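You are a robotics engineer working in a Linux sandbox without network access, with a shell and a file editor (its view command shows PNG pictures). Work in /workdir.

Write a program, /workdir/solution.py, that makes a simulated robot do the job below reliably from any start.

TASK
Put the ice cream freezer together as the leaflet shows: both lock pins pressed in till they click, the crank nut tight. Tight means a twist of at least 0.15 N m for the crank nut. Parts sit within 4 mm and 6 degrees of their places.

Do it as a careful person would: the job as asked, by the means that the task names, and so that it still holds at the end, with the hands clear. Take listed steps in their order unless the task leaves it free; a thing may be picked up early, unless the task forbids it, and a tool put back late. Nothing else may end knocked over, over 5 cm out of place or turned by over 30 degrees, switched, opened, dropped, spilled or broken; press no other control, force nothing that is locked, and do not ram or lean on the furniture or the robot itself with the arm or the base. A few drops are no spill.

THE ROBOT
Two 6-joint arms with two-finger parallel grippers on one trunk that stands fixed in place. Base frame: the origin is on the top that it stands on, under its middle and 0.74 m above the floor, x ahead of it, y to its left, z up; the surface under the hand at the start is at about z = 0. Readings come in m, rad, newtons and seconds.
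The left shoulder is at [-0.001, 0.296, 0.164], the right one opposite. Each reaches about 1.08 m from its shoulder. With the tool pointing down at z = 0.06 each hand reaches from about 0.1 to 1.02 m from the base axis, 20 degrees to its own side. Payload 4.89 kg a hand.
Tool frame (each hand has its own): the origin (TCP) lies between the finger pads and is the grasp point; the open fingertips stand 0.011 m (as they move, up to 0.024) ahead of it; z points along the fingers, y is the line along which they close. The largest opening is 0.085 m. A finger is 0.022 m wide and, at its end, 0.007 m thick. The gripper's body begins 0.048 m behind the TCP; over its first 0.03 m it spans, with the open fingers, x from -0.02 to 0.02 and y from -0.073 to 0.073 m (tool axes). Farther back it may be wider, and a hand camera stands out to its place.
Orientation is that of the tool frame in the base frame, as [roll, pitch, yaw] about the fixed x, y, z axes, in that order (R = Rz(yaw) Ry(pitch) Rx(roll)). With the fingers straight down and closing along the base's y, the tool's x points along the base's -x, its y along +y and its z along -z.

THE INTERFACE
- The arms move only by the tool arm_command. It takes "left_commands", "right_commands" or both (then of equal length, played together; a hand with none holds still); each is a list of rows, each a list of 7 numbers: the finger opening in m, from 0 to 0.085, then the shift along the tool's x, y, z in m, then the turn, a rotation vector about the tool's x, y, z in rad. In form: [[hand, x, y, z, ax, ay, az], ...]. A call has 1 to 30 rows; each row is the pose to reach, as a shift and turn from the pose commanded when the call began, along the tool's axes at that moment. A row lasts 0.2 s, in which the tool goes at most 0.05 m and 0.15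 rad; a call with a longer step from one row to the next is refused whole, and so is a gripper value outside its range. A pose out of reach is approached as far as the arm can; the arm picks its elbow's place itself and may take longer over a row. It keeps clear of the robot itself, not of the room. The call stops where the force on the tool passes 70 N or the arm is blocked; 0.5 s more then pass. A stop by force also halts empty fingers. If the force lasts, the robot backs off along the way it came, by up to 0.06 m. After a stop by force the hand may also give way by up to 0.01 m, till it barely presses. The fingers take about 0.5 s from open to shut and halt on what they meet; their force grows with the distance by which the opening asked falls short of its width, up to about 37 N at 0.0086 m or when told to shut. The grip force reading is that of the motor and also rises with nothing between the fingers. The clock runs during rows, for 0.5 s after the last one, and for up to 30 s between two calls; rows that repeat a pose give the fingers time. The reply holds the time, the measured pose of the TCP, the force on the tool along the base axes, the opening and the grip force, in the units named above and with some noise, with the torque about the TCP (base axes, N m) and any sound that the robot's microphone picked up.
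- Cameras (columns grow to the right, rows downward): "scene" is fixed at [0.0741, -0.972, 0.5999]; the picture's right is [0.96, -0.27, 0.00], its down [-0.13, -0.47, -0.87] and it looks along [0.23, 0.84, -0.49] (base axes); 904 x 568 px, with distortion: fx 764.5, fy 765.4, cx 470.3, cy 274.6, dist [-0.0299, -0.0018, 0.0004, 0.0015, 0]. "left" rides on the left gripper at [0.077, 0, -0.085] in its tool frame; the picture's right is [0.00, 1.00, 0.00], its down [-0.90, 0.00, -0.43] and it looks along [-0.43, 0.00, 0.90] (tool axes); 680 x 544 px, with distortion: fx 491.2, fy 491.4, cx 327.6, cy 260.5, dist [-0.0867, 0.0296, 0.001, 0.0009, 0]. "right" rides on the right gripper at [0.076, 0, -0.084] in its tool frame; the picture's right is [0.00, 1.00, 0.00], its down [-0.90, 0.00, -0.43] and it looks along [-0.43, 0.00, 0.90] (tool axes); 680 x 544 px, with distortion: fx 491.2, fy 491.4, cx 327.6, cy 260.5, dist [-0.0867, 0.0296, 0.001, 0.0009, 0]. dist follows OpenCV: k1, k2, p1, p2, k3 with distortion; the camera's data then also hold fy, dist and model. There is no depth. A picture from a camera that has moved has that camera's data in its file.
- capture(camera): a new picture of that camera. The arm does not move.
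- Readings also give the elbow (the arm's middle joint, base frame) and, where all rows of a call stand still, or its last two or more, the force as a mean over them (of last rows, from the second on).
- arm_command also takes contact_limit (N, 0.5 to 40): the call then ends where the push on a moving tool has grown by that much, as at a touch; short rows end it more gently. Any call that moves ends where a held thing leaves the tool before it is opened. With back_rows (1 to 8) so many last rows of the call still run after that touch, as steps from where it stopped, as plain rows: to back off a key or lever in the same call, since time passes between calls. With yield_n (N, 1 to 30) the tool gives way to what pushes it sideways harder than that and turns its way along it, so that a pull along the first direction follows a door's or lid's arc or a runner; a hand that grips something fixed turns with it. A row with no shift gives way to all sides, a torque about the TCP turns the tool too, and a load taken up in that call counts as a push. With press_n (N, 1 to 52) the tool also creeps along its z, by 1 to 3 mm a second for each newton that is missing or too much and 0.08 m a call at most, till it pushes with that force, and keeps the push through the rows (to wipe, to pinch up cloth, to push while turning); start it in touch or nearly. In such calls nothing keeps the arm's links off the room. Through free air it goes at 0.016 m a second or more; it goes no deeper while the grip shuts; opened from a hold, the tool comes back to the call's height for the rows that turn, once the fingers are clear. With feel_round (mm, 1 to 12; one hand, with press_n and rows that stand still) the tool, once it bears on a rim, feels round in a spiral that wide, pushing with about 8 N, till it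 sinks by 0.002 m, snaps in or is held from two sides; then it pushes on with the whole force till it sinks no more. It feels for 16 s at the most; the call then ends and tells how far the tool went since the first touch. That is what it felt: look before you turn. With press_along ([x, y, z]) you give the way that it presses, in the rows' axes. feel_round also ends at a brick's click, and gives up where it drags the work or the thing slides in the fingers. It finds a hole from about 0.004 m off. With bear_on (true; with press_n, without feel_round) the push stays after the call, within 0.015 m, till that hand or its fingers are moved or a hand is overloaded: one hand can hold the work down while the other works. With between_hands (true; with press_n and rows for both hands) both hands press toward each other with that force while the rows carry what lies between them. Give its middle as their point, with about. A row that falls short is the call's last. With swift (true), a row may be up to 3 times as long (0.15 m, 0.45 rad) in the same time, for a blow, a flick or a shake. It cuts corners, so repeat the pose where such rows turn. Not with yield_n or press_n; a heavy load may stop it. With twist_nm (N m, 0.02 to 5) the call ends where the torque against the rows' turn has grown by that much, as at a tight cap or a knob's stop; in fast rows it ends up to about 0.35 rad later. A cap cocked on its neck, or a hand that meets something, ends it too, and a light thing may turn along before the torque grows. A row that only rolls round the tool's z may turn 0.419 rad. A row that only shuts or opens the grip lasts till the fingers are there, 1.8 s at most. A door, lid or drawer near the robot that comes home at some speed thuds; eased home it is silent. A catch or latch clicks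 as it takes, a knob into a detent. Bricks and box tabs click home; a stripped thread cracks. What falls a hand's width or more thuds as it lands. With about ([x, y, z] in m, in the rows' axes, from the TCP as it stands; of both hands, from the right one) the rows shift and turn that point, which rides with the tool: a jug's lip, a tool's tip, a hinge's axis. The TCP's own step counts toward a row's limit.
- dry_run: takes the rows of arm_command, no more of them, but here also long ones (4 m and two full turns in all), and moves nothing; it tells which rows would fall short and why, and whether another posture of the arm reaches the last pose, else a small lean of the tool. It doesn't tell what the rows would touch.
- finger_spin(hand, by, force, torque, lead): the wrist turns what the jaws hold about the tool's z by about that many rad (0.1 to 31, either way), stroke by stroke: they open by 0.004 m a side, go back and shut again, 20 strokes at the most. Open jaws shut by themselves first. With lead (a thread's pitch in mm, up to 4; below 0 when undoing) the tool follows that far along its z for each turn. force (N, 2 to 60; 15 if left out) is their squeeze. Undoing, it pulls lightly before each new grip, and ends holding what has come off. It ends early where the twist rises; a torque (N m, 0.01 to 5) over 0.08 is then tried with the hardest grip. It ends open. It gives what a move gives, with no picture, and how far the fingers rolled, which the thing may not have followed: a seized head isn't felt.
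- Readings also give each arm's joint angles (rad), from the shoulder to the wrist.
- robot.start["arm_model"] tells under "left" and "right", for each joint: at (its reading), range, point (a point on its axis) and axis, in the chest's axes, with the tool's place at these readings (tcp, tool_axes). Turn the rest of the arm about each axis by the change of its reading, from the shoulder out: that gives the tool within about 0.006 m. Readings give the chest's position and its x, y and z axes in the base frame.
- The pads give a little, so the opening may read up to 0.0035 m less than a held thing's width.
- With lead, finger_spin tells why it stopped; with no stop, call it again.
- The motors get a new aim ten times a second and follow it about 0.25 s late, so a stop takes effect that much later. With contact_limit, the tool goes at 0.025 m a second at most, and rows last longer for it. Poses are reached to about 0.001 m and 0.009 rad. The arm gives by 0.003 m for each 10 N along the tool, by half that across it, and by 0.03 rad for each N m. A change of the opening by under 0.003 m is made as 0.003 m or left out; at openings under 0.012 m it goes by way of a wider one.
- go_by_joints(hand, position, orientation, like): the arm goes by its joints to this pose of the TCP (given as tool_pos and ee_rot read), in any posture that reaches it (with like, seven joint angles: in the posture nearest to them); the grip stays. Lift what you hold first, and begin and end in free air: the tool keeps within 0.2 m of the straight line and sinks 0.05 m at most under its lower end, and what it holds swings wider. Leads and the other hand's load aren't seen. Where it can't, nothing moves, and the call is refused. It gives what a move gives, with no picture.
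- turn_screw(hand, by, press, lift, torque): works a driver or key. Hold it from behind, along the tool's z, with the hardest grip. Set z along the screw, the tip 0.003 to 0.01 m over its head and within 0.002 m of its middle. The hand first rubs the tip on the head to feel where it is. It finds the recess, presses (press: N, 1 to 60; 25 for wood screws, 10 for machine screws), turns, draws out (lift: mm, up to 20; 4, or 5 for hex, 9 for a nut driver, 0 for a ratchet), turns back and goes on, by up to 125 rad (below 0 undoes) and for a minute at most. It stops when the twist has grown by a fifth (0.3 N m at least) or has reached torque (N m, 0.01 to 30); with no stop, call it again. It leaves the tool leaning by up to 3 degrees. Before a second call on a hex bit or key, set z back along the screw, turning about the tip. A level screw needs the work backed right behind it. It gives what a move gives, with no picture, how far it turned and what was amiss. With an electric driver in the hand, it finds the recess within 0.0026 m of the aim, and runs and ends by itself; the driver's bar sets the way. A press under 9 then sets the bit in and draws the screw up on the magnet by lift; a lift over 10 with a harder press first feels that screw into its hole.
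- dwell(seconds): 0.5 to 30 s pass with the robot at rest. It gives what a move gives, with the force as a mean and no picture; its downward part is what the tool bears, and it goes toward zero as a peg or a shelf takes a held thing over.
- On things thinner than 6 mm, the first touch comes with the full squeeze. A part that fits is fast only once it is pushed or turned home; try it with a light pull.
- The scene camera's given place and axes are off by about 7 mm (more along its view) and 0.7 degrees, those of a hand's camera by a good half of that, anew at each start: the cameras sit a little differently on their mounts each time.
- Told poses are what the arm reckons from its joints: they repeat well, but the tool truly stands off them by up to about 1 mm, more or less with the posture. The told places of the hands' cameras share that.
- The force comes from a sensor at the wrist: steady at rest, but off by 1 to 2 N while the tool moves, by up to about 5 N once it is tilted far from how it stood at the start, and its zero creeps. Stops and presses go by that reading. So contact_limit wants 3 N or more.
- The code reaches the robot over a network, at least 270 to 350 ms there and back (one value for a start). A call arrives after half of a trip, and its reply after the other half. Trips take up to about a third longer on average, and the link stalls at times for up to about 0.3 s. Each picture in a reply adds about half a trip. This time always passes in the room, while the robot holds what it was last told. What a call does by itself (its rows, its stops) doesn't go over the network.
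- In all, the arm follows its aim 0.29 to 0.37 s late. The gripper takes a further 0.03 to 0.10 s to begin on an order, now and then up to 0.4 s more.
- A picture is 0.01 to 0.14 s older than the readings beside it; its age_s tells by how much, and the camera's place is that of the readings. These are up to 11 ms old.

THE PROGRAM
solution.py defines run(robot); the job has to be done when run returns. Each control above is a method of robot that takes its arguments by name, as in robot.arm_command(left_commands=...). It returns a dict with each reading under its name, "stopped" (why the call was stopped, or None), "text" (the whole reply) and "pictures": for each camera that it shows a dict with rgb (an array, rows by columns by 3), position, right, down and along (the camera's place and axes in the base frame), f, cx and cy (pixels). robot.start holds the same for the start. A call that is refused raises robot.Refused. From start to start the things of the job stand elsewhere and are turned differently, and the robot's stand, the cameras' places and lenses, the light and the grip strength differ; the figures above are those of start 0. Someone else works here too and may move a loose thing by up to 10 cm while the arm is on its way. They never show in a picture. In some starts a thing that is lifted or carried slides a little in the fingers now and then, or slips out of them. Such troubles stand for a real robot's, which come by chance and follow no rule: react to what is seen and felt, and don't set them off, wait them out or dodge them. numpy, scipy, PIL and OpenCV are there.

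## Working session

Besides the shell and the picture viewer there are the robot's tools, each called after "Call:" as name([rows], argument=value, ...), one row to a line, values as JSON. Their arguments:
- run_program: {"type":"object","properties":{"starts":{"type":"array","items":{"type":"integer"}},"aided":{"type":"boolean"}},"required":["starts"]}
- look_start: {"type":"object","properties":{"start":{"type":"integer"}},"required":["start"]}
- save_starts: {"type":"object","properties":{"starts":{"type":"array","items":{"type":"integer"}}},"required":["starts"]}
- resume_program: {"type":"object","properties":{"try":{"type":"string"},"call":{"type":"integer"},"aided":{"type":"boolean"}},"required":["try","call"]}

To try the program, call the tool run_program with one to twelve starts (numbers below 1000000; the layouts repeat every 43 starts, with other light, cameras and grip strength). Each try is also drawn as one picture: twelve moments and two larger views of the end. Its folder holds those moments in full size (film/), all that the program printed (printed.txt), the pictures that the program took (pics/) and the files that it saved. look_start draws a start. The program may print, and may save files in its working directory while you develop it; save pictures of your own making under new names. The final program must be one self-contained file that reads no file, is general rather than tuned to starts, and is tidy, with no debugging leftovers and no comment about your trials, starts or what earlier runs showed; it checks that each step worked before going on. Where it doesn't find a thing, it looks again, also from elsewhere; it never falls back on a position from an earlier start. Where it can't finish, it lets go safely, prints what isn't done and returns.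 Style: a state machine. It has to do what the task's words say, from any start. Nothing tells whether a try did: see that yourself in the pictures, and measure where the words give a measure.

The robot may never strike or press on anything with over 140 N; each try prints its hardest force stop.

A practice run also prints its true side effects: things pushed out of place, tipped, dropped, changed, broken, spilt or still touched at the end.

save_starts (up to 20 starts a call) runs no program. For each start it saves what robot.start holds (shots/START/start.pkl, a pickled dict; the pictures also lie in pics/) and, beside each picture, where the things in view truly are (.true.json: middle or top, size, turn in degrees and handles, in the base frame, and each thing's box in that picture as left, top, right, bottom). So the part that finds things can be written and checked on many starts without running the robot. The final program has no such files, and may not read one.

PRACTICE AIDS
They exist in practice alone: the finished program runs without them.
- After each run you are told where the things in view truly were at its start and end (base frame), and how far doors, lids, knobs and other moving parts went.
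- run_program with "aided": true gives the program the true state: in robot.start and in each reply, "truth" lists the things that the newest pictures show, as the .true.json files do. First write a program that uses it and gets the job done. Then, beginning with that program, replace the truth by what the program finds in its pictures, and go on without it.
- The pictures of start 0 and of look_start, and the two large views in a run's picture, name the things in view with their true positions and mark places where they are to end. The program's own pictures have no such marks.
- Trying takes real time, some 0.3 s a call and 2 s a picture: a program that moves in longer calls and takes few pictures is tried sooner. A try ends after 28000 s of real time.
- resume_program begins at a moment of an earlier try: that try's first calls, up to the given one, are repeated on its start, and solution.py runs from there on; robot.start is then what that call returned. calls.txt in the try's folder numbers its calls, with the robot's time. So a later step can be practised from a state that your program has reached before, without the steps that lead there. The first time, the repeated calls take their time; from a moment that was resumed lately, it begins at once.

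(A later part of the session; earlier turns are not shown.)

```bash
cd /workdir && cat src/e_vision.py src/f_search.py
```

```text
# ------------------------------------------------------------------- pictures

def sampled(image, pixels):
    """An image's values at pixel positions (n, m, 2)."""
    return cv2.remap(image, pixels.astype(np.float32), None, cv2.INTER_LINEAR, borderMode=cv2.BORDER_REPLICATE)


class View:
    """A picture of a hand camera, with where it was taken from."""

    def __init__(self, picture, arm):
        axes = np.stack([picture[axis] for axis in ('right', 'down', 'along')], 1)
        self.arm = arm
        self.tool = frame(arm.tool[:3, 3], Rotation.from_matrix(axes @ CAMERA[:3, :3].T).as_rotvec())
        self.lens = np.array([[picture['f'], 0, picture['cx']], [0, picture['fy'], picture['cy']], [0, 0, 1]])
        self.distortion = np.array(picture['dist'], float)
        self.image = picture['rgb'].astype(np.float32)
        self.size = np.array(self.image.shape[1::-1])
        self.robot = arm.solids(camera=False) + arm.partner.solids() + Room.POLE
        self.load = placed(arm.load, arm.tool)

    @property
    def pose(self):
        return self.tool @ self.arm.mount

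    def project(self, points):
        """The pixels of points, and which of them lie in the picture."""
        local = mapped(inverse(self.pose), points)
        x, y = np.moveaxis(local[..., :2] / np.maximum(local[..., 2:], 1e-3), -1, 0)
        k1, k2, p1, p2, k3 = self.distortion
        square = np.minimum(x * x + y * y, 2)
        radial = 1 + square * (k1 + square * (k2 + square * k3))
        pixels = np.stack([x * radial + 2 * p1 * x * y + p2 * (square + 2 * x * x),
                           y * radial + 2 * p2 * x * y + p1 * (square + 2 * y * y)], -1)
        pixels = pixels * self.lens.diagonal()[:2] + self.lens[:2, 2]
        return pixels, (local[..., 2] > 0.02) & ((pixels > 3) & (pixels < self.size - 4)).all(-1)

    def sights(self, step):
        """For a grid of pixels, the points where their rays meet the table or end far off."""
        grid = np.stack(np.meshgrid(*(np.arange(0.0, size, step) for size in self.size)), -1)
        plane = cv2.undistortPoints(grid.reshape(-1, 1, 2), self.lens, self.distortion).reshape(grid.shape)
        rays = np.dstack([plane, np.ones(grid.shape[:2])]) @ self.pose[:3, :3].T
        return self.pose[:3, 3] + rays * self.pose[2, 3] / np.maximum(-rays[..., 2:], 0.1)

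    def shows(self, points, solids):
        """Which points are in the picture and behind neither the robot, its load, nor these solids."""
        inside = self.project(points)[1]
        if inside.any():
            inside[inside] = ~hidden(self.robot + self.load + solids, self.pose[:3, 3], points[inside])
        return inside

    def edges_across(self, pixels, tangents, reach):
        """Offsets (n, 5) along the normals of the clearest edges within reach, and how clear they are."""
        normals = tangents[:, ::-1] * (1, -1)
        offsets = np.arange(-np.ceil(reach) - 2, np.ceil(reach) + 2.1, 0.5)
        across = pixels[:, None] + normals[:, None] * offsets[:, None]
        profile = np.mean([sampled(self.image, across + tangents[:, None] * t) for t in (-1.5, 0, 1.5)], 0)
        slope = np.linalg.norm(ndimage.gaussian_filter1d(profile, 1.4, axis=1, order=1), axis=2)
        contrast = slope / (ndimage.gaussian_filter1d(profile.mean(2), 3, axis=1) + 30)
        before, here, after = slope[:, 2:-4], slope[:, 3:-3], slope[:, 4:-2]
        peaks = np.where((here > before) & (here >= after), contrast[:, 3:-3], 0)
        exact = offsets[3:-3] + 0.25 * (before - after) / np.minimum(before + after - 2 * here, -1e-6)
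        best = np.argsort(-peaks, 1)[:, :5]
        peaks = np.take_along_axis(peaks, best, 1) ** 2
        return np.take_along_axis(exact, best, 1), peaks / (peaks + 0.04 ** 2)


# -------------------------------------------------------------- matching edges

def freedom(across, up, tilt, spin):
    """How far a thing may be off (mm, degrees), as spreads of its six small motions."""
    return np.diag([across * MM, across * MM, up * MM, tilt * DEG, tilt * DEG, spin * DEG])


def edge_evidence(things, views, others, pivot, spread, widest):
    """For the visible edge points: how they move with the things, and the edges found near them."""
    solids = others + [solid for thing in things for solid in thing.solids()]
    found = []
    for view in views:
        outlines = [thing.outline(view.pose[:3, 3]) for thing in things]
        points, tangents = (np.vstack(part) for part in zip(*outlines))
        seen = view.shows(points, solids)
        if seen.sum() < 6:
            continue
        points, tangents = points[seen], tangents[seen]
        pixels = view.project(points)[0]
        along = unit(view.project(points + 1e-4 * tangents)[0] - pixels)
        motions = spread[:3].T + np.cross(spread[3:].T, (points - pivot)[:, None])
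        moves = (view.project(points[:, None] + 0.01 * motions)[0] - pixels[:, None]) / 0.01
        rates = (moves * (along[:, ::-1] * (1, -1))[:, None]).sum(2)
        reach = np.clip(2.5 * np.linalg.norm(rates, axis=1).max() * widest, 3, 45)
        found.append((rates, *view.edges_across(pixels, along, reach)))
    return [np.vstack(part) for part in zip(*found)]


def agreement(steps, rates, offsets, clearness, tolerance):
    """How well each found edge agrees with its edge point after each of some steps."""
    misses = offsets - (steps @ rates.T)[..., None]
    return clearness * np.exp(-0.5 * np.minimum((misses / tolerance) ** 2, 50))


@dataclass
class Match:
    share: float = 0.0   # of the visible edge points, how many lie on an edge
    count: int = 0       # how many are visible

    @property
    def merit(self):
        return (self.share - 0.3) * self.count

    @property
    def trust(self):
        """The share, discounted where few points are visible."""
        return 0.3 + self.merit / (self.count + 20)


def fit(things, views, others, spread, blur=1.0, pivot=None):
    """Move things as one body, within the spread, till their edges lie on those in the pictures.

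    Others are solids that may hide them; blur is how many pixels an edge may be off.
    """
    chance = np.random.default_rng(0)
    pivot = things[0].position.copy() if pivot is None else pivot
    gone = np.zeros(spread.shape[1])
    for widest in (1, 0.3, 0):
        evidence = edge_evidence(things, views, others, pivot, spread, widest)
        if not evidence:
            return Match()
        rates, offsets, _ = evidence
        coarse = max(np.linalg.norm(rates, axis=1).mean() * widest / 3, 1.3 * blur)
        steps = chance.normal(size=(300 if widest else 1, len(gone))) * widest
        steps[0] = 0
        steps = steps[np.argsort(-agreement(steps, *evidence, coarse).max(2).sum(1))[:10]]
        for tolerance in np.geomspace(coarse, 0.8 * blur, 8):
            weights = agreement(steps, *evidence, tolerance)
            weights /= (weights.sum(2, keepdims=True) + 0.15) * max(tolerance, blur) ** 2
            normal = (rates.T * weights.sum(2)[:, None]) @ rates + np.eye(len(gone))
            steps = np.linalg.solve(normal, ((weights * offsets).sum(2) @ rates - gone)[..., None])[..., 0]
        scores = agreement(steps, *evidence, blur).max(2).sum(1)
        best = np.argmax(scores - 0.5 * ((steps + gone) ** 2).sum(1))
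        motion = spread @ steps[best]
        for thing in things:
            thing.pose = frame(pivot + motion[:3], motion[3:]) @ frame(-pivot) @ thing.pose
        pivot, gone = pivot + motion[:3], gone + steps[best]
        match = Match(scores[best] / len(rates), len(rates))
    return match


def calibrate(arm, views):
    """Find where a hand's camera really sits, from where its open fingers appear."""
    view = copy.copy(views[0])
    view.image, view.robot = np.mean([other.image for other in views], 0), []
    fingers = Thing(FINGERS, view.tool.copy())
    eye = view.pose
    match = fit([fingers], [view], [], np.kron(np.eye(2), eye[:3, :3]) @ freedom(2.5, 6, 0.5, 0.5), 0.35)
    arm.mount = inverse(fingers.pose) @ eye
    return match


# -------------------------------------------------------------- finding things

CELL = 0.004
TABLE_X, TABLE_Y = np.arange(-0.08, 0.92, CELL), np.arange(-0.72, 0.84, CELL)


def colour_maps(image):
    """How much each pixel shows each colour, judged against the table, which fills most of a picture."""
    logs = np.log(cv2.GaussianBlur(image, (0, 0), 1) + 8)
    red, green, blue = np.moveaxis(logs - np.median(logs[::4, ::4], (0, 1)), 2, 0)
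    warm, cold, light = red - green, blue - green, (red + green + blue) / 3
    slope = np.hypot(*np.gradient(light))
    ruddy = ramp(warm, 0.08, 0.18) * ramp(warm, 0.6, 0.45)
    return {'green': ramp(warm, -0.12, -0.3) * ramp(cold, 0.35, 0.15),
            'blue': ramp(cold, 0.25, 0.45) * ramp(warm, -0.05, -0.2),
            'red': ramp(warm, 0.45, 0.75),
            'brass': ramp(cold, -0.28, -0.5) * ramp(warm, 0.7, 0.5),
            'wood': ruddy * ramp(cold, -0.1, -0.2),
            'brown': ruddy * ramp(cold, -0.32, -0.2),
            'dark': ramp(light, -0.3, -0.9) * ramp(np.abs(warm), 0.3, 0.15),
            'edged': ramp(cv2.GaussianBlur(slope, (0, 0), 1.5), 0.015, 0.06),
            'table': ramp(np.abs(warm), 0.25, 0.15) * ramp(cold, 0.42, 0.3) * ramp(light, -0.9, -0.6)}


class Mosaic:
    """What some views show, laid out over the table, except for what is already accounted for."""

    def __init__(self, views):
        self.views = views
        self.colours = [colour_maps(view.image) for view in views]
        self.sights = [view.sights(4) for view in views]
        self.covered = [hidden(view.robot + view.load, view.pose[:3, 3], sights.reshape(-1, 3))
                        for view, sights in zip(views, self.sights)]
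        right, self.left_end, self.front_end = self.table_ends()
        self.on_table = (((TABLE_X > -0.03) & (TABLE_X < self.front_end))[:, None]
                         & (TABLE_Y > right) & (TABLE_Y < self.left_end))

    def cover(self, solids):
        for view, sights, covered in zip(self.views, self.sights, self.covered):
            covered |= hidden(solids, view.pose[:3, 3], sights.reshape(-1, 3))

    def layer(self, colour, height):
        """How much of a colour the views show at a height over each cell; NaN where none looks."""
        cells = np.stack(np.broadcast_arrays(TABLE_X[:, None], TABLE_Y, height), -1)
        total = weight = 0
        for view, colours, sights, covered in zip(self.views, self.colours, self.sights, self.covered):
            pixels, inside = view.project(cells)
            free = 1 - cv2.dilate(covered.reshape(sights.shape[:2]).astype(np.float32), None)
            seen = inside * sampled(free, pixels / 4)
            total, weight = total + seen * sampled(colours[colour], pixels), weight + seen
        return np.where(weight > 0.3, total / np.maximum(weight, 0.3), np.nan).astype(np.float32)

    def candidates(self, model):
        """The places and headings where the colours best suit a model, with their scores."""
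        rest = model.resting(*model.rests[0])
        groups, layers = [], {}
        for name, points in model.colours.items():
            points, group = mapped(rest, points), []
            for point in points:
                key = name, round(point[2] / CELL)
                if key not in layers:
                    layer = self.layer(name.split()[-1], key[1] * CELL)
                    layer = np.nan_to_num(1 - layer, nan=0.7) if 'not' in name else np.nan_to_num(layer, nan=0.2)
                    layers[key] = np.pad(layer, 60)
                group.append((point, layers[key]))
            groups.append(group)
        headings = np.arange(0, model.period or 0.01, 1.5 * CELL / model.radius)
        scores = np.ones((len(headings), len(TABLE_X), len(TABLE_Y)), np.float32)
        for score, angle in zip(scores, headings):
            turn = yawed(angle)[:2, :3] / CELL
            for group in groups:
                corners = [np.rint(turn @ point).astype(int) + 60 for point, _ in group]
                score *= sum(layer[i:i + len(TABLE_X), j:j + len(TABLE_Y)]
                             for (i, j), (_, layer) in zip(corners, group)) / len(group)
        scores = ndimage.gaussian_filter(scores * self.on_table, (0.5, 0.6, 0.6), mode='wrap')
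        window = (2 * int(len(headings) / (model.period or 1) / 2) + 1, 7, 7)
        peaks = np.argwhere((scores == ndimage.maximum_filter(scores, window, mode='wrap'))
                            & (scores > max(0.12, 0.6 * scores.max())))
        return [(scores[k, i, j], shift(TABLE_X[i], TABLE_Y[j]) @ yawed(headings[k]) @ rest)
                for k, i, j in sorted(peaks, key=lambda peak: -scores[tuple(peak)])[:8]]

    def table_ends(self):
        """Where the table is seen to end: to the right, to the left and ahead."""
        table = self.layer('table', 0)

        def end(strip, places, least):
            beyond = (places > least) & (np.nansum(strip, 0) <= 0.5 * np.isfinite(strip).sum(0))
            return places[beyond].min(initial=places.max())
        across = table[(TABLE_X > 0.15) & (TABLE_X < 0.7)]
        return (-end(across, -TABLE_Y, 0.5), end(across, TABLE_Y, 0.55),
                end(table[:, np.abs(TABLE_Y) < 0.5].T, TABLE_X, 0.7))


def recognise(thing, views, others, across):
    """Try every way in which a thing may lie about where it is thought to be, and keep the best."""
    model = thing.model
    middle = next(iter(model.colours.values())).mean(0)
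    place = mapped(thing.pose, middle) * (1, 1, 0)
    floors = {0}
    for solid in others:
        top = solid.pose[2, 3] + solid.half[2]
        if solid.pose[2, 2] > 0.99 and top < 0.035 and model.radius < 0.03 \
                and solid.distance(place[None] + UP * solid.pose[2, 3])[0] < 0.008:
            floors.add(round(top / (2 * MM)) * 2 * MM)
    tries = []
    for (tilt, height), floor in itertools.product(model.rests, floors):
        lying = tilt % 180 != 0
        spin = min(6 * MM / model.radius / DEG, 20) if model.period or lying else 0.01
        for turn in np.arange(12) * 30 * DEG if lying else {0, model.period / 2}:
            pose = yawed(heading(thing.pose) + turn) @ model.resting(tilt, height)
            trial = Thing(model, frame(place - mapped(pose, middle) * (1, 1, 0) + UP * floor) @ pose)
            tries.append((fit([trial], views, others, freedom(across, 1, 0.01, spin), 1.2), trial))
    match, best = max(tries, key=lambda entry: entry[0].merit)
    thing.pose = best.pose
    return match


def search(mosaic, model, others):
    """The thing of this model that the mosaic's views show, if there is one."""
    best, least = None, 1.65
    for score, pose in mosaic.candidates(model):
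        thing = Thing(model, pose)
        quality = score + 2 * recognise(thing, mosaic.views, others, 5).trust
        if quality > least:
            best, least = thing, quality
    return best
```

```bash
cd /workdir && cat src/g_plan.py
```

```text
# ------------------------------------------------------------------- planning

@dataclass(frozen=True)
class Grip:
    """Where the fingers take a part (mm)."""
    width: float
    low: float           # the stretch of its axis that the pads may cover
    high: float
    offset: float = 0    # from the axis to the middle between the pads
    stride: float = 15   # degrees between the directions in which they may close


GRIPS = {CAN: Grip(3, 100, 128, offset=44.5), DASHER: Grip(12, 140, 184), LID: Grip(32, 13.5, 30),
         BRIDGE: Grip(50, 1.5, 18), PIN: Grip(22, 2, 15.5), BUSH: Grip(30, 12, 25),
         CRANK: Grip(25, 1.5, 14), NUT: Grip(29, 4, 22, stride=45)}


@dataclass(frozen=True)
class Step:
    """One step of the leaflet. Heights (mm) are those of the part's origin over the table."""
    model: Model
    clear: float         # from here on up it is clear of the freezer
    guide: Model         # what it meets first
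    led: float           # down to here it follows the guide's axis
    base: Model          # what it ends in or on
    lowest: float        # the hand takes it down no farther
    highest: float       # and it must get at least this far
    seat: float
    along: float = 0     # its place along the bridge
    press: tuple = None  # to press it home: the fingers' opening, and the height of its face


STEPS = [Step(CAN, 200, TUB, 40, TUB, 11, 19, 16),
         Step(DASHER, 200, CAN, 40, CAN, 15, 23, 20),
         Step(LID, 240, DASHER, 185, CAN, 131, 141, 135, press=(18, 30)),
         Step(BRIDGE, 240, TUB, 200, TUB, 171, 178.5, 176),
         Step(PIN, 226, BRIDGE, 206, TUB, 200, 208, 188, along=100, press=(0, 20)),
         Step(PIN, 226, BRIDGE, 206, TUB, 200, 208, 188, along=-100, press=(0, 20)),
         Step(BUSH, 240, DASHER, 199, BRIDGE, 184, 191.5, 180, press=(16, 23)),
         Step(CRANK, 240, DASHER, 215, DASHER, 201, 208, 205),
         Step(NUT, 240, DASHER, 232, DASHER, 221, 227.5, 219)]

HOVER = 0.075
FORK = 0.03                          # the opening with which the crank's knob is held
LOOSE = 0.04                         # the opening between strokes on the nut
REGRIP = 0.224 + fingertip(0.029)    # the tool's height for a stroke
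STROKE = 135 * DEG
STEEPEST = 64 * DEG                  # the hand's greatest slant
TILTS = np.array([-45, -30, -15, 0, 15, 30, 45, 60]) * DEG


@dataclass
class Plan:
    """How to take a thing, and where it is to go."""
    cost: float
    arm: Arm
    park: np.ndarray     # the other arm's posture meanwhile
    thing: Thing
    tool: np.ndarray     # where the tool grips it
    opening: float       # of the fingers, as they come and go
    target: np.ndarray   # the thing's pose when it is let go
    step: Step = None    # None if it is only set down elsewhere


def hand_at(place, bearing, tilt=0.0):
    """The tool pointing down, tilted about the line along which the fingers close."""
    return frame(place) @ yawed(bearing) @ pitched(tilt) @ HAND_DOWN


def risks(arm, paths, width, park, without=(), load=()):
    """What it costs in tight squeezes to take the tool along each path of poses; inf if it cannot be done."""
    paths = np.array(paths)
    joints = arm.linkage.solve(paths).reshape(*paths.shape[:2], 6)
    smooth = (np.abs(np.diff(joints, axis=1)) < 1).all((1, 2))
    joints[~smooth] = np.nan
    room, robot = arm.clearances(joints.reshape(-1, 6), width, load, without, park).reshape(
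        len(paths), -1, 2).min(1).T
    costs = (2 * ramp(room, 0.009, 0.001) + 2 * ramp(robot, 0.005, -0.015)
             + 0.1 * np.abs(joints[:, 0, 5]) + ramp(np.abs(joints[:, 0, 4] - np.pi / 2), 0.7, 1.2))
    return np.where((room > 1.5 * MM) & (robot > -0.015), costs, np.inf)


def grasps(thing, opening):
    """Sets of tool poses in which the fingers fit round a thing, with a cost for slant and a shallow grip."""
    grip = GRIPS[thing.model]
    ends = mapped(thing.pose, np.outer([grip.low, grip.high], UP) * MM)
    floor = max(min(solid.skin(0.004)[:, 2].min() for solid in thing.solids()), 0) + 1.5 * MM
    lying = abs(thing.pose[2, 2]) < 0.7
    floor = floor if lying else max(floor, ends[:, 2].min())
    balls = np.vstack([hand_balls(opening), hand_balls((grip.width + 6) * MM)])
    bearing = np.arctan2(thing.pose[1, 2], thing.pose[0, 2]) if lying else heading(thing.pose)
    middle = ends.mean(0)
    for tilt, back, roll in itertools.product(TILTS, (0, 3, 6, 9), (0, -0.2, 0.2) if lying else (0,)):
        tools = np.array([
            frame(middle) @ yawed(bearing + turn * DEG) @ frame(turn=(roll, 0, 0))
            @ hand_at((-PAD * np.sin(tilt), offset * MM, floor + PAD * abs(np.sin(tilt)) - middle[2]), 0, tilt)
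            @ shift(z=-fingertip(grip.width * MM) - back * MM)
            for turn in range(0, 360, 180 if lying else grip.stride) for offset in {grip.offset, -grip.offset}])
        depth = (fingertip(grip.width * MM) - mapped(inverse(tools[0]), middle)[2]) / MM
        points = balls[:, :3] @ tools[:, :3, :3].transpose(0, 2, 1) + tools[:, None, :3, 3]
        fits = (gaps(thing.solids(), points, 0.05) - balls[:, 3]).min(1) > 1 * MM
        if depth > 2 and fits.any():
            yield tools[fits], abs(tilt) * (0.1 if lying else 0.9) + 7 / (depth + 1) - 0.6 + 0.05 * back + 3 * abs(roll)


def approach(tool, distance=HOVER):
    """The poses on the way in along the fingers."""
    return [tool @ shift(z=-distance * share) for share in (1, 0.65, 0.35, 0.15, 0)]


def delivery(arm, park, thing, tool, opening, targets, step):
    """The cheapest target to let a thing go at, if it is gripped by this tool pose; with the cost."""
    poses, costs = targets
    grasp = inverse(thing.pose) @ tool
    if step is None and not thing.model.period:
        spin = np.arctan2(grasp[0, 1], grasp[1, 1])
        poses, costs = np.vstack([poses @ yawed(spin), poses @ yawed(spin + np.pi)]), np.tile(costs, 2)
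    ends = poses @ grasp
    slants = np.arccos(np.clip(-ends[:, 2, 2], -1, 1))
    rise = (step.clear - step.seat) * MM + 0.02 if step else HOVER
    turns = np.arange(0, 230 if step and step.model is NUT else 1, 45) * DEG
    costs = np.where(slants < (STEEPEST if len(turns) == 1 else 5 * DEG), costs + 0.9 * slants ** 2, np.inf)
    tried = np.flatnonzero(np.isfinite(costs))
    if len(tried):
        paths = [[frame(UP * rise * share) @ end for share in (1, 0.6, 0.3)] + approach(end, 0.05)
                 + [end @ yawed(turn) for turn in turns[1:]] for end in ends[tried]]
        costs[tried] += risks(arm, paths, opening, park, [thing])
    return poses[costs.argmin()], costs.min()


def plan_move(room, thing, targets, step, rank, banned):
    """The best way to bring a thing to one of some targets (poses and costs), or None.

    The idle arm takes its park of this rank. Banned lists arms with tool poses that have failed.
    """
    parks = {arm: arm.partner.parks() for arm in room.arms}
    options = [(cost + extra + np.linalg.norm(thing.position - arm.linkage.shoulder), arm, opening, tools)
               for spare, extra in ([(0.024, 0)] if thing.model is CAN else [(0.014, 0), (0.007, 0.6)])
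               for opening in [GRIPS[thing.model].width * MM + spare]
               for tools, cost in grasps(thing, opening) for arm in room.arms if len(parks[arm]) > rank]
    best, least = None, np.inf
    for cost, arm, opening, tools in sorted(options, key=lambda option: option[0]):
        if cost > least - 0.3:
            break
        park = parks[arm][rank]
        tools = tools[(tools[:, :3, 2] @ thing.pose[:3, 2] < -np.cos(STEEPEST)) | (step is None)]
        tools = [tool for tool in tools
                 if not any(arm is other and np.abs(tool - pose).max() < 0.2 for other, pose in banned)]
        if not tools:
            continue
        paths = [approach(tool) + [frame(UP * HOVER * share) @ tool for share in (0.3, 0.6, 1)] for tool in tools]
        totals = cost + risks(arm, paths, opening, park, [thing])
        for total, tool in sorted(zip(totals, tools), key=lambda entry: entry[0])[:12 if thing.model.period else 2]:
            if total < least - 0.2:
                target, more = delivery(arm, park, thing, tool, opening, targets, step)
                if total + more < least:
                    least = total + more
                    best = Plan(least, arm, park, thing, tool, opening, target, step)
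    return best


def free_places(room, thing):
    """Poses, with costs, in which a thing could be set down where it is easy to take again."""
    places = np.array([(x, y, 0.01) for x in np.arange(0.22, 0.6, 0.03) for y in np.arange(-0.46, 0.47, 0.03)])
    solids = room.obstacles([thing]) + Room.POLE
    spare = gaps(solids, places, 0.3) - thing.model.radius
    headroom = gaps(solids, places + 0.13 * UP, 0.3) - thing.model.radius
    reach = np.min([np.linalg.norm((places - arm.linkage.shoulder)[:, :2], axis=1) for arm in room.arms], 0)
    costs = (2 * ramp(spare, 0.07, 0.02) + ramp(headroom, 0.11, 0.04) + 2 * ramp(reach, 0.36, 0.25)
             + np.linalg.norm(places - thing.position, axis=1))
    best = []
    for index in np.argsort(costs):
        if spare[index] > 0.02 and len(best) < 4 and all(
                np.linalg.norm(places[index] - places[other]) > 0.07 for other in best):
            best.append(index)
    rests = [rest for rest in thing.model.rests if rest[0] != 180]
    rest = min(rests, key=lambda rest: abs(rest[0] * DEG - lean(thing.pose)))
    poses = [shift(*places[index, :2]) @ yawed(turn * DEG) @ thing.model.resting(*rest)
             for index in best for turn in range(0, 360, 30)]
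    return np.reshape(poses, (-1, 4, 4)), np.repeat(costs[best], 12)


def plan_regrasp(room, thing, targets, step, rank, banned):
    """The best way to set a thing down such that it can be fitted from there, or None."""
    poses, costs = free_places(room, thing)
    now, fallback = thing.pose, None
    for _ in range(6):
        plan = plan_move(room, thing, (poses, costs), None, rank, banned) if len(poses) else None
        if plan is None:
            break
        thing.pose = plan.target
        sequel = plan_move(room, thing, targets, step, rank, [])
        thing.pose = now
        plan.cost += sequel.cost if sequel else 10
        fallback = min([plan, fallback or plan], key=lambda plan: plan.cost)
        if sequel and sequel.cost < 3:
            break
        costs[np.abs(poses - plan.target)[:, :, 2:].max((1, 2)) < 0.05] = np.inf
    return fallback


def bracing(room, crank):
    """How one hand can hold a crank's knob between its open fingers while the other turns the nut.

    Gives the cost, the holding arm, its tool pose, and the other tool's pose at the start of a stroke.
    """
    forks = [crank.pose @ shift(0.075, 0, 0.035) @ hand_at((0, 0, 0), np.pi + turn * DEG, tilt * DEG)
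             @ shift(z=-0.012) for turn in (0, -25, 25) for tilt in (-52, -60, -45)]
    starts = [hand_at((*crank.position[:2], REGRIP), turn * DEG) for turn in range(0, 360, 15)]
    strokes = [[start @ shift(z=-0.06)] + [start @ yawed(turn) for turn in np.linspace(0, STROKE, 5)]
               for start in starts]
    best = np.inf, None, None, None
    for arm in room.arms:
        costs = risks(arm, [approach(fork) for fork in forks], FORK, arm.partner.parks()[0], [crank])
        costs += 0.05 * np.arange(len(forks))
        for index in np.argsort(costs)[:3]:
            if costs[index] < best[0] - 0.5:
                posture = arm.linkage.solve(forks[index])[0]
                totals = costs[index] + risks(arm.partner, strokes, LOOSE, posture, room.all_of(NUT) + [crank])
                if totals.min() < best[0]:
                    best = totals.min(), arm, forks[index], starts[totals.argmin()]
    return best


def viewpoints(arm, target, distance, turn, aim=0.0):
    """Postures from which the camera sees a point from above, the straightest first.

    The hand heads about as turn says; the point appears by the angle aim above the picture's middle.
    """
    options = [(slant, way, yaw) for slant in (0, 12, 24, 36) for way in range(0, 360 if slant else 1, 45)
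               for yaw in range(-180, 180, 30)]
    options.sort(key=lambda option: option[0] + 0.25 * abs(option[2]))
    eyes = np.array([frame(target) @ yawed(way * DEG) @ pitched(slant * DEG) @ shift(z=distance)
                     @ yawed(turn + (yaw - way) * DEG) @ pitched(np.pi - aim) @ yawed(np.pi / 2)
                     for slant, way, yaw in options])
    for some in np.array_split(eyes, 8):
        postures = arm.linkage.solve(some @ inverse(CAMERA))
        clear = (arm.present_clearances(postures) >= TRAVEL_GAPS).all(1)
        for eye, posture in zip(some[clear], postures[clear]):
            robot = arm.solids(posture, camera=False) + arm.partner.solids() + Room.POLE
            if not hidden(robot, eye[:3, 3], np.array([target]))[0]:
                yield posture


def lookout(arm, target, distance, turn, things=()):
    """Of the first few viewpoints, the one that shows the most of some things past what is held."""
    def worth(entry):
        rank, posture = entry
        tool = arm.linkage.chain(posture)[0][0]
        eye = tool @ CAMERA
        solids = arm.solids(posture, camera=False) + placed(arm.load, tool) + arm.room.solids([arm.held])
        total = 0
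        for thing in things:
            points = thing.outline(eye[:3, 3])[0]
            local = mapped(inverse(eye), points)
            inside = (np.abs(local[:, :2]) < local[:, 2:] * (0.62, 0.5)).all(1)
            total += np.log(5 + (inside & ~hidden(solids, eye[:3, 3], points)).sum())
        return total - 0.03 * rank
    postures = viewpoints(arm, target, distance, turn, 17 * DEG if arm.held else 0)
    options = list(enumerate(itertools.islice(postures, 12 if things else 1)))
    if not options:
        raise NoWay(f'the {arm.name} camera has no view of a place')
    return max(options, key=worth)[1]
```

```bash
cd /workdir && cat src/h_job.py
```

```text
# -------------------------------------------------------------------- the job

State = Enum('State', 'SURVEY CHOOSE PICK CARRY SET_DOWN INSERT PRESS START_NUT BRACE TIGHTEN '
                      'RECOVER FINISH GIVE_UP END')

SEARCH_ORDER = [[LEAFLET], [TUB], [CAN], [LID], [DASHER], [HOLDER, BRIDGE, BUSH], [CRANK], [PIN], [PIN], [NUT]]
SURVEYS = [[(0.54, 0.22, 0), (0.36, 0.38, -90), (0.33, 0.10, -90)],
           [(0.16, 0.10, -90), (0.24, 0.52, -90), (0.62, 0.46, 0), (0.56, 0.0, 0)]]
TOUCH = 5            # N
TWIST = 0.3          # N m with which the nut is tightened
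TIGHT = 0.22         # N m that it must then bear


def raised(pose, height):
    """The same pose at another height (mm)."""
    return shift(z=height * MM - pose[2, 3]) @ pose


def on_axis(thing, along, height):
    """The point at a height (mm) on a thing's axis, or on a parallel along its x (mm)."""
    foot = mapped(thing.pose, (along * MM, 0, 0))
    return foot + thing.pose[:3, 2] * (height * MM - foot[2]) / thing.pose[2, 2]


class Job:
    """The state machine. Each state is a method that returns the next state."""

    def __init__(self, robot):
        self.robot = robot
        self.room = Room()
        self.arms = [Arm(robot, name, self.room) for name in ('left', 'right')]
        self.uncalibrated = {arm: [View(robot.start['pictures'][arm.name], arm)] for arm in self.arms}
        self.freezer = []       # the tub and what is in or on it
        self.done = 0           # steps of the leaflet
        self.plan = None
        self.banned = []
        self.effort = 0         # plans and troubles in the present step

    def run(self):
        state = State.SURVEY
        while state is not State.END:
            try:
                state = getattr(self, state.name.lower())()
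            except (Trouble, self.robot.Refused) as trouble:
                print(f'{state.name}: {trouble}')
                self.effort += 1
                if state in (State.FINISH, State.GIVE_UP):
                    return
                state = State.RECOVER if self.effort < 16 else State.GIVE_UP

    @property
    def step(self):
        return STEPS[self.done]

    @property
    def carrier(self):
        return next((arm for arm in self.arms if arm.held), None)

    def part(self, model):
        return next(thing for thing in self.freezer if thing.model is model)

    def loose(self, model=None):
        return [thing for thing in self.room.things
                if thing not in self.freezer and thing.model in ([model] if model else GRIPS)]

    def advance(self):
        print(f'{self.step.model.name}: in place')
        self.done, self.effort, self.banned = self.done + 1, 0, []
        return State.CHOOSE if self.done < len(STEPS) else State.FINISH

    # ------------------------------------------------------------------ looking

    def survey(self):
        """Look over the table with both hands, and from more places if something is not found."""
        views = []
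        for arm in self.arms:
            arm.park()
        for spots_ in SURVEYS:
            for arm in self.arms:
                for x, y, turn in spots_:
                    side = arm.linkage.side
                    try:
                        arm.travel(lookout(arm, (x, y * side, 0), 0.56, turn * side * DEG))
                    except NoWay:
                        continue
                    views.append(arm.look())
                arm.park()
                if arm in self.uncalibrated:
                    calibrate(arm, [view for view in views if view.arm is arm] + self.uncalibrated.pop(arm))
            missing = self.take_stock(views)
            if not missing:
                break
            print('not found:', ', '.join(model.name for model in missing))
        if TUB in missing:
            raise Trouble('the tub is not found')
        return State.CARRY if self.carrier else State.CHOOSE

    def take_stock(self, views):
        """Find everything anew in some views; tells which of the needed things are missing."""
        room, mosaic = self.room, Mosaic(views)
        if self.freezer and fit(self.freezer, views, [], freedom(4, 0.5, 0.01, 2)).trust < 0.45:
            moved = search(mosaic, TUB, [])
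            if moved is None:
                return [TUB]
            tub = self.freezer[0].pose
            turn = wrapped(heading(moved.pose) - heading(tub), np.pi)
            for thing in self.freezer:
                thing.pose = frame(moved.position, UP * turn) @ frame(-tub[:3, 3]) @ thing.pose
        known = self.freezer + [arm.held for arm in self.arms if arm.held]
        things, spare, missing = list(known), [thing.model for thing in known], []
        others = [solid for thing in self.freezer for solid in thing.solids()]
        mosaic.cover(others)
        for group in SEARCH_ORDER:
            covered = len(others)
            for model in group:
                if model in spare:
                    spare.remove(model)
                elif thing := search(mosaic, model, others):
                    things.append(thing)
                    others += thing.solids()
                elif model is not HOLDER:
                    missing.append(model)
            mosaic.cover(others[covered:])
        room.things = things
        room.left_wall, room.front_wall = (mosaic.left_end + 0.05) / MM, (mosaic.front_end + 0.05) / MM
        room.unseen = [box(570, 790, -400, 400, 0, 275)] if LEAFLET in missing else []
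        self.freezer = self.freezer or room.all_of(TUB)
        return missing

    def confirm(self, thing, views, across):
        """Measure a loose thing again; tells whether it is still about where it was."""
        trial = copy.copy(thing)
        found = recognise(trial, views, self.room.solids([thing]), across).trust > 0.42
        if found:
            thing.pose = trial.pose
        return found

    def sight_freezer(self, views, parts=()):
        """Measure the freezer as a whole, and then some of its parts on their own."""
        room, held = self.room, [arm.held for arm in self.arms]
        trials = [copy.copy(thing) for thing in self.freezer]
        if fit(trials, views, room.solids(self.freezer + held), freedom(2, 0.7, 0.01, 0.7)).trust < 0.4:
            raise Lost('the freezer is not where it was')
        for thing, trial in zip(self.freezer, trials):
            thing.pose = trial.pose
        for thing in parts:
            fit([thing], views, room.solids([thing] + held), freedom(0.8, 0.2, 0.3 * (thing.model is DASHER), 0.2))

    def sight_held(self, view):
        """Measure how the part sits in the fingers, allowing that it may have slid."""
        arm, view = view.arm, copy.copy(view)
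        view.load = []
        pivot = mapped(arm.tool, (0, 0, fingertip(arm.width) - 0.008))
        axes = np.kron(np.eye(2), arm.tool[:3, :3])
        own_turn = np.r_[np.cross(arm.held.position - pivot, arm.held.pose[:3, 2]), arm.held.pose[:3, 2]]
        tries = []
        for slide, turn, bonus in ((0.6, 1, 0.04), (2, 4, 0.02), (6, 12, 0)):
            spread = axes @ np.diag([slide * MM, 0.25 * MM, slide * MM, 0.5 * DEG, turn * DEG, 0.3 * DEG])
            spread = np.c_[spread, own_turn * turn * DEG * bool(arm.held.model.period)]
            trial = copy.copy(arm.held)
            match = fit([trial], [view], self.room.solids([arm.held]), spread, 1.3, pivot)
            tries.append((match.trust + bonus, trial.pose))
        trust, pose = max(tries, key=lambda entry: entry[0])
        if trust > 0.42:
            arm.held.pose = pose
            arm.take(arm.held)

    # ----------------------------------------------------------------- choosing

    def targets(self):
        """The poses, with costs, in which the present step's part may be put into the freezer."""
        step, tub = self.step, self.freezer[0]
        turns = np.arange(0, 360, {BRIDGE: 180, CRANK: 30}.get(step.model, 20)) * DEG
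        turns -= 50 * DEG * (step.model is CRANK)
        poses = np.array([tub.pose @ shift(step.along * MM, 0, max(step.seat, step.lowest) * MM) @ yawed(turn)
                          for turn in turns])
        costs = np.zeros(len(poses))
        if step.model is CRANK:
            costs = np.array([min(bracing(self.room, Thing(CRANK, pose))[0], 8) for pose in poses])
            costs += 0.8 * np.abs(wrapped(turns + 50 * DEG, np.pi))
        return poses, costs

    def choose(self):
        """Plan the next move: fit the part if that can be done in one go, else rearrange."""
        self.effort += 1
        if self.effort > 16:
            return State.GIVE_UP
        room, step, things = self.room, self.step, self.loose(self.step.model)
        if not things:
            raise Lost(f'the {step.model.name} is not found')
        neighbours = sorted(((min(gaps(thing.solids(), spots(other.outline(UP))).min() for thing in things), other)
                             for other in self.loose() if other not in things), key=lambda entry: entry[0])
        riders = [other for gap, other in neighbours
                  if gap < 3 * MM and spots(other.outline(UP))[:, 2].min() > 5 * MM]
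        targets = self.targets()
        for rank in range(6):
            plans = [] if riders else [plan_move(room, thing, targets, step, rank, self.banned) for thing in things]
            if not riders and not any(plan and plan.cost < 4 for plan in plans):
                regrasps = [plan_regrasp(room, thing, targets, step, rank, self.banned) for thing in things]
                plans += regrasps
            for other in riders or [other for gap, other in neighbours if gap < 0.07]:
                if not any(plans):
                    plans.append(plan_move(room, other, free_places(room, other), None, rank, self.banned))
            if any(plans):
                self.plan = min(filter(None, plans), key=lambda plan: plan.cost + (plan.step is None))
                return State.PICK
        self.banned = []
        raise Lost(f'no way is found to take the {step.model.name}')

    # ------------------------------------------------------------ moving a part

    def pick(self):
        plan = self.plan
        arm, thing, grip = plan.arm, plan.thing, GRIPS[plan.thing.model]
        planned = copy.copy(thing)
        arm.partner.travel(plan.park)
        arm.travel(lookout(arm, mapped(thing.pose, UP * grip.high * MM), 0.3, heading(plan.tool)))
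        views = [arm.look()]
        if not self.confirm(thing, views, 4):
            raise Lost(f'the {thing.model.name} is not where it was')
        if displacement(planned, thing) > 5 * MM:
            return State.CHOOSE
        try:
            arm.grip(plan.opening)
            arm.travel(carried(planned, thing, plan.tool) @ shift(z=-HOVER))
            views.append(arm.look())
            if not self.confirm(thing, views[1:], 2) or displacement(planned, thing) > 7 * MM:
                raise Lost(f'the {thing.model.name} has moved')
            tool = carried(planned, thing, plan.tool)
            arm.settle(tool @ shift(z=-HOVER + 0.01))
            if arm.slide(tool, 0.005, contact_limit=TOUCH):
                raise NoWay(f'the fingers met something on their way to the {thing.model.name}')
        except NoWay:
            self.banned.append((arm, plan.tool))
            raise
        arm.settle(tool)
        arm.grip(0)
        if abs(arm.width / MM - grip.width) > (3.5 if grip.width > 5 else 2):
            arm.grip(plan.opening)
            raise Lost(f'the fingers do not hold the {thing.model.name}')
        middle = mapped(inverse(arm.tool) @ thing.pose, UP * (grip.low + grip.high) / 2 * MM)[1]
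        off_centre = np.copysign(grip.offset * MM, middle) - middle
        thing.pose = frame(arm.tool[:3, 1] * off_centre) @ thing.pose
        arm.take(thing)
        arm.slide(shift(z=HOVER) @ arm.tool, 0.012)
        return State.CARRY

    def carry(self):
        """See how the part sits in the fingers, and decide where it can go from there."""
        arm, plan = self.carrier, self.plan
        thing = arm.held
        self.sight_held(arm.look())
        for step in dict.fromkeys([plan.step, None]):
            targets = self.targets() if step else free_places(self.room, thing)
            if plan.step is None:
                targets = np.r_[[plan.target], targets[0]], np.r_[-3, targets[1]]
            target, cost = delivery(arm, arm.partner.joints, thing, arm.tool, plan.opening, targets, step)
            if np.isfinite(cost):
                plan.target, plan.step = target, step
                return State.INSERT if step else State.SET_DOWN
        raise NoWay(f'there is no place for the {thing.model.name}')

    def let_go(self, arm):
        """Open the fingers, draw them back and look at what was held."""
        arm.held = None
        arm.grip(self.plan.opening)
        arm.back_off(0.05)
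        return arm.look()

    def set_down(self):
        arm, target = self.carrier, self.plan.target
        thing = arm.held
        arm.travel(shift(z=0.05) @ target @ inverse(arm.hold))
        self.sight_held(arm.look())
        tool = target @ inverse(arm.hold)
        arm.slide(shift(z=0.015) @ tool, 0.005, contact_limit=TOUCH)
        arm.slide(shift(z=-0.004) @ tool, 0.002, contact_limit=TOUCH)
        if not self.confirm(thing, [self.let_go(arm)], 5):
            raise Lost(f'the {thing.model.name} did not stay where it was put')
        return State.CHOOSE

    def insert(self):
        """Line the part up with what it goes into or onto, and lower it till it rests."""
        arm, step = self.carrier, self.step
        thing, guide, base = arm.held, self.part(step.guide), self.part(step.base)
        parts = [part for part in dict.fromkeys([guide, base]) if part.model is not TUB]
        level = inverse(self.freezer[0].pose) @ self.plan.target

        def tool_at(part, height):
            turned = self.freezer[0].pose @ level
            turned[:3, 3] = on_axis(part, step.along, height)
            return turned @ inverse(arm.hold)

        arm.travel(lookout(arm, on_axis(guide, step.along, step.clear - 30), self.sighting_distance(arm),
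                           heading(tool_at(guide, step.clear)), [guide, base]))
        views = [arm.look()]
        self.sight_freezer(views, parts)
        arm.travel(tool_at(guide, step.clear + 10))
        for attempt in range(3):
            views[1:] = [arm.look()]
            self.sight_held(views[1])
            views[1].load = placed(arm.load, arm.tool)
            self.sight_freezer(views, parts)
            arm.settle(tool_at(guide, step.clear))
            for part, height in ((guide, step.led), (base, step.highest + 3), (base, step.lowest)):
                if thing.position[2] > height * MM and not self.lower(arm, tool_at(part, height), step.highest):
                    break
            if thing.position[2] < step.highest * MM:
                break
            print(f'the {thing.model.name} sticks {thing.position[2] / MM - step.seat:.0f} mm above its place')
            arm.slide(shift(z=(step.clear + 10) * MM - thing.position[2]) @ arm.tool, 0.01)
        else:
            self.plan.step = None
            raise Trouble(f'the {thing.model.name} does not go in')
        self.freezer.append(thing)
        if thing.model is NUT:
            return State.START_NUT
        view = self.let_go(arm)
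        self.check_seat(thing, view)
        return State.PRESS if step.press and thing.position[2] > (step.seat + 1) * MM else self.advance()

    def sighting_distance(self, arm):
        """How far the camera must be from the freezer's top for the load to stay clear of it."""
        return 0.16 + max((solid.skin(0.02)[:, 2].max() for solid in arm.load), default=0.03)

    def lower(self, arm, tool, highest):
        """Lower what is held to a tool pose, feeling round where it catches; tells whether it got there."""
        for _ in range(2):
            far = np.linalg.norm((tool - arm.tool)[:3, 3]) > 0.05
            if not arm.slide(tool, 0.005 if far else 0.0025, contact_limit=TOUCH + 1):
                return True
            before = arm.held.position[2]
            if before < highest * MM:
                break
            down = (-arm.tool[2, :3]).tolist()
            arm.command(arm.rows([arm.tool] * 2), press_n=9, feel_round=4, press_along=down)
            arm.relax()
            if not highest * MM < arm.held.position[2] < before - 1.5 * MM:
                break
            tool = frame((arm.tool - tool)[:3, 3] * (1, 1, 0)) @ tool
        return False

    def check_seat(self, thing, view):
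        """Make sure from a picture that a part has stayed where it was let go."""
        trial = copy.copy(thing)
        spin = 2 if thing.model.period else 0.01
        match = fit([trial], [view], self.room.solids([thing]), freedom(1.5, 1, 1, spin))
        if match.count > 20 and (match.trust < 0.36 or displacement(thing, trial) > 6 * MM):
            self.freezer.remove(thing)
            raise Lost(f'the {thing.model.name} is not in its place')

    # ---------------------------------------------------------- pressing home

    def over(self, place, opening, without):
        """The handiest arm and upright tool pose that put the fingertips on a place."""
        tools = [hand_at(place + UP * fingertip(opening), turn * DEG) for turn in range(0, 360, 15)]
        options = []
        for arm in self.arms:
            costs = risks(arm, [approach(tool) for tool in tools], opening, arm.partner.parks()[0], without)
            costs += (arm is not self.plan.arm) + [0.1 * np.abs(turn_of(inverse(arm.tool) @ tool)[2]) for tool in tools]
            options.append((costs.min(), arm, tools[costs.argmin()]))
        cost, arm, tool = min(options, key=lambda option: option[0])
        if not np.isfinite(cost):
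            raise NoWay('no hand can get over the freezer')
        arm.partner.park()
        arm.grip(opening)
        arm.travel(tool @ shift(z=-0.04))
        return arm, tool

    def press(self):
        """Press the part home with the fingertips, harder each time, till it is down at its seat."""
        step, thing = self.step, self.freezer[-1]
        opening, face = step.press[0] * MM, step.press[1] * MM
        arm, tool = self.over(thing.position + UP * face, opening, [thing, self.part(DASHER)])
        seat = (step.seat * MM + face) + fingertip(opening)
        goal = shift(z=seat - 0.002 - tool[2, 3]) @ tool
        arm.settle(tool @ shift(z=-0.008))
        if not arm.slide(goal, 0.002, contact_limit=TOUCH):
            raise Trouble(f'the fingers do not find the {thing.model.name}')
        clicked = False
        for force in (28, 28, 38, 50):
            reply = arm.command(arm.rows([arm.tool] * 10), press_n=force)
            clicked |= bool(reply.get('heard'))
            proud = arm.tool[2, 3] - seat
            if proud < (2 if clicked else 0.8) * MM:
                break
        arm.relax()
        thing.pose = raised(thing.pose, step.seat + max(proud / MM, 0))
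        arm.back_off(0.05)
        if proud > 2 * MM:
            raise Trouble(f'the {thing.model.name} stays {proud / MM:.0f} mm proud')
        return self.advance()

    # ------------------------------------------------------------------ the nut

    def stroke(self, arm, angle):
        """Turn the nut in the fingers while pressing on it, which keeps the dasher from turning along."""
        count = int(np.ceil(angle / 0.3))
        rows = [[0.0, 0, 0, 0, 0, 0, angle * share] for share in np.linspace(0, 1, count + 1)]
        arm.command(rows[:1] * 3, press_n=11)
        reply = arm.command(rows[1:] + rows[-1:], press_n=11, twist_nm=TWIST)
        arm.relax()
        return bool(reply['stopped'])

    def start_nut(self):
        """Give the nut its first turn, so that it is safe to let go."""
        arm = self.carrier
        arm.held = None
        self.stroke(arm, 225 * DEG)
        self.let_go(arm)
        return State.BRACE

    def brace(self):
        """Put one hand's open fingers round the crank's knob, and the other hand's round the nut."""
        crank, nut = self.part(CRANK), self.part(NUT)
        arm = self.plan.arm
        arm.partner.park()
        arm.travel(lookout(arm, crank.position, 0.28, heading(arm.tool)))
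        views = [arm.look()]
        tries = [Thing(CRANK, frame(crank.position) @ yawed(turn * DEG)) for turn in range(0, 360, 10)]
        others = self.room.solids([crank])
        crank.pose = max(tries, key=lambda trial: fit([trial], views, others, freedom(0.5, 1, 2, 4)).merit).pose
        self.check_seat(nut, views[0])
        _, helper, fork, self.stroke_start = bracing(self.room, crank)
        if helper is None:
            raise NoWay('no hand can get at the crank')
        self.helper = helper
        helper.partner.park()
        helper.grip(FORK)
        helper.travel(fork @ shift(z=-HOVER))
        planned = copy.copy(crank)
        fit([crank], [helper.look()], others, freedom(1, 1, 0.5, 1))
        fork = carried(planned, crank, fork)
        helper.settle(fork @ shift(z=-HOVER + 0.01))
        if helper.slide(fork, 0.005, contact_limit=TOUCH):
            raise Trouble('the fingers do not get round the crank\'s knob')
        return State.TIGHTEN

    def tighten(self):
        arm, nut = self.helper.partner, self.part(NUT)
        arm.grip(LOOSE)
        start = self.stroke_start
        arm.travel(start @ shift(z=-0.06))
        fit([nut], [arm.look()], self.room.solids([nut]), freedom(1, 0.5, 0.01, 20))
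        start[:2, 3] = nut.position[:2]
        arm.settle(start @ shift(z=-0.05))
        if arm.slide(start, 0.005, contact_limit=TOUCH):
            raise Trouble('the fingers do not get round the nut')
        for _ in range(26):
            arm.settle(start)
            arm.grip(0)
            stopped = self.stroke(arm, STROKE)
            twist = self.twist(arm) if stopped else 0
            arm.grip(LOOSE)
            if twist > TIGHT:
                print(f'crank nut: tight with {twist:.2f} N m')
                return self.advance()
            arm.roll(wrapped(turn_of(inverse(arm.tool) @ start)[2]))
        raise Trouble('the nut does not get tight')

    def twist(self, arm):
        """The twist that the nut bears in a small, slow turn."""
        arm.command([[0.0, 0, 0, 0, 0, 0, angle] for angle in (0.02, 0.04, 0.06, 0.08, 0.1, 0.1, 0.1, 0.1)])
        return arm.torque[2]

    # ------------------------------------------------- troubles, and the end

    def withdraw(self):
        """Take the hands out of wherever they are, lifting what they hold."""
        for arm in sorted(self.arms, key=lambda arm: arm.tool[2, 2]):
            arm.relax()
            if arm.held and abs(arm.width / MM - GRIPS[arm.held.model].width) > 5:
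                arm.held = None
            if not arm.held and arm.opening == 0 and arm.width > 2 * MM:
                arm.grip(min(arm.width + 0.012, OPEN))
            for _ in range(5):
                if arm.present_clearances(arm.joints[None])[0, 0] > 0.012:
                    break
                arm.slide(shift(z=0.04) @ arm.tool if arm.held else arm.tool @ shift(z=-0.04), 0.01)

    def recover(self):
        self.withdraw()
        if len(self.freezer) > self.done + 1:
            return State.BRACE if self.step.model is NUT else State.PRESS
        return State.SURVEY

    def finish(self):
        self.withdraw()
        for arm in self.arms:
            arm.park()
        if self.done == len(STEPS):
            print('The freezer is put together.')
        return State.END

    def give_up(self):
        """Put down what is held, clear the hands and say what is left."""
        print('Not done:', ', '.join(step.model.name for step in STEPS[self.done:]))
        self.withdraw()
        if self.carrier:
            self.plan.step = None
            self.carry()
            self.set_down()
        return State.FINISH


def run(robot):
    Job(robot).run()
```

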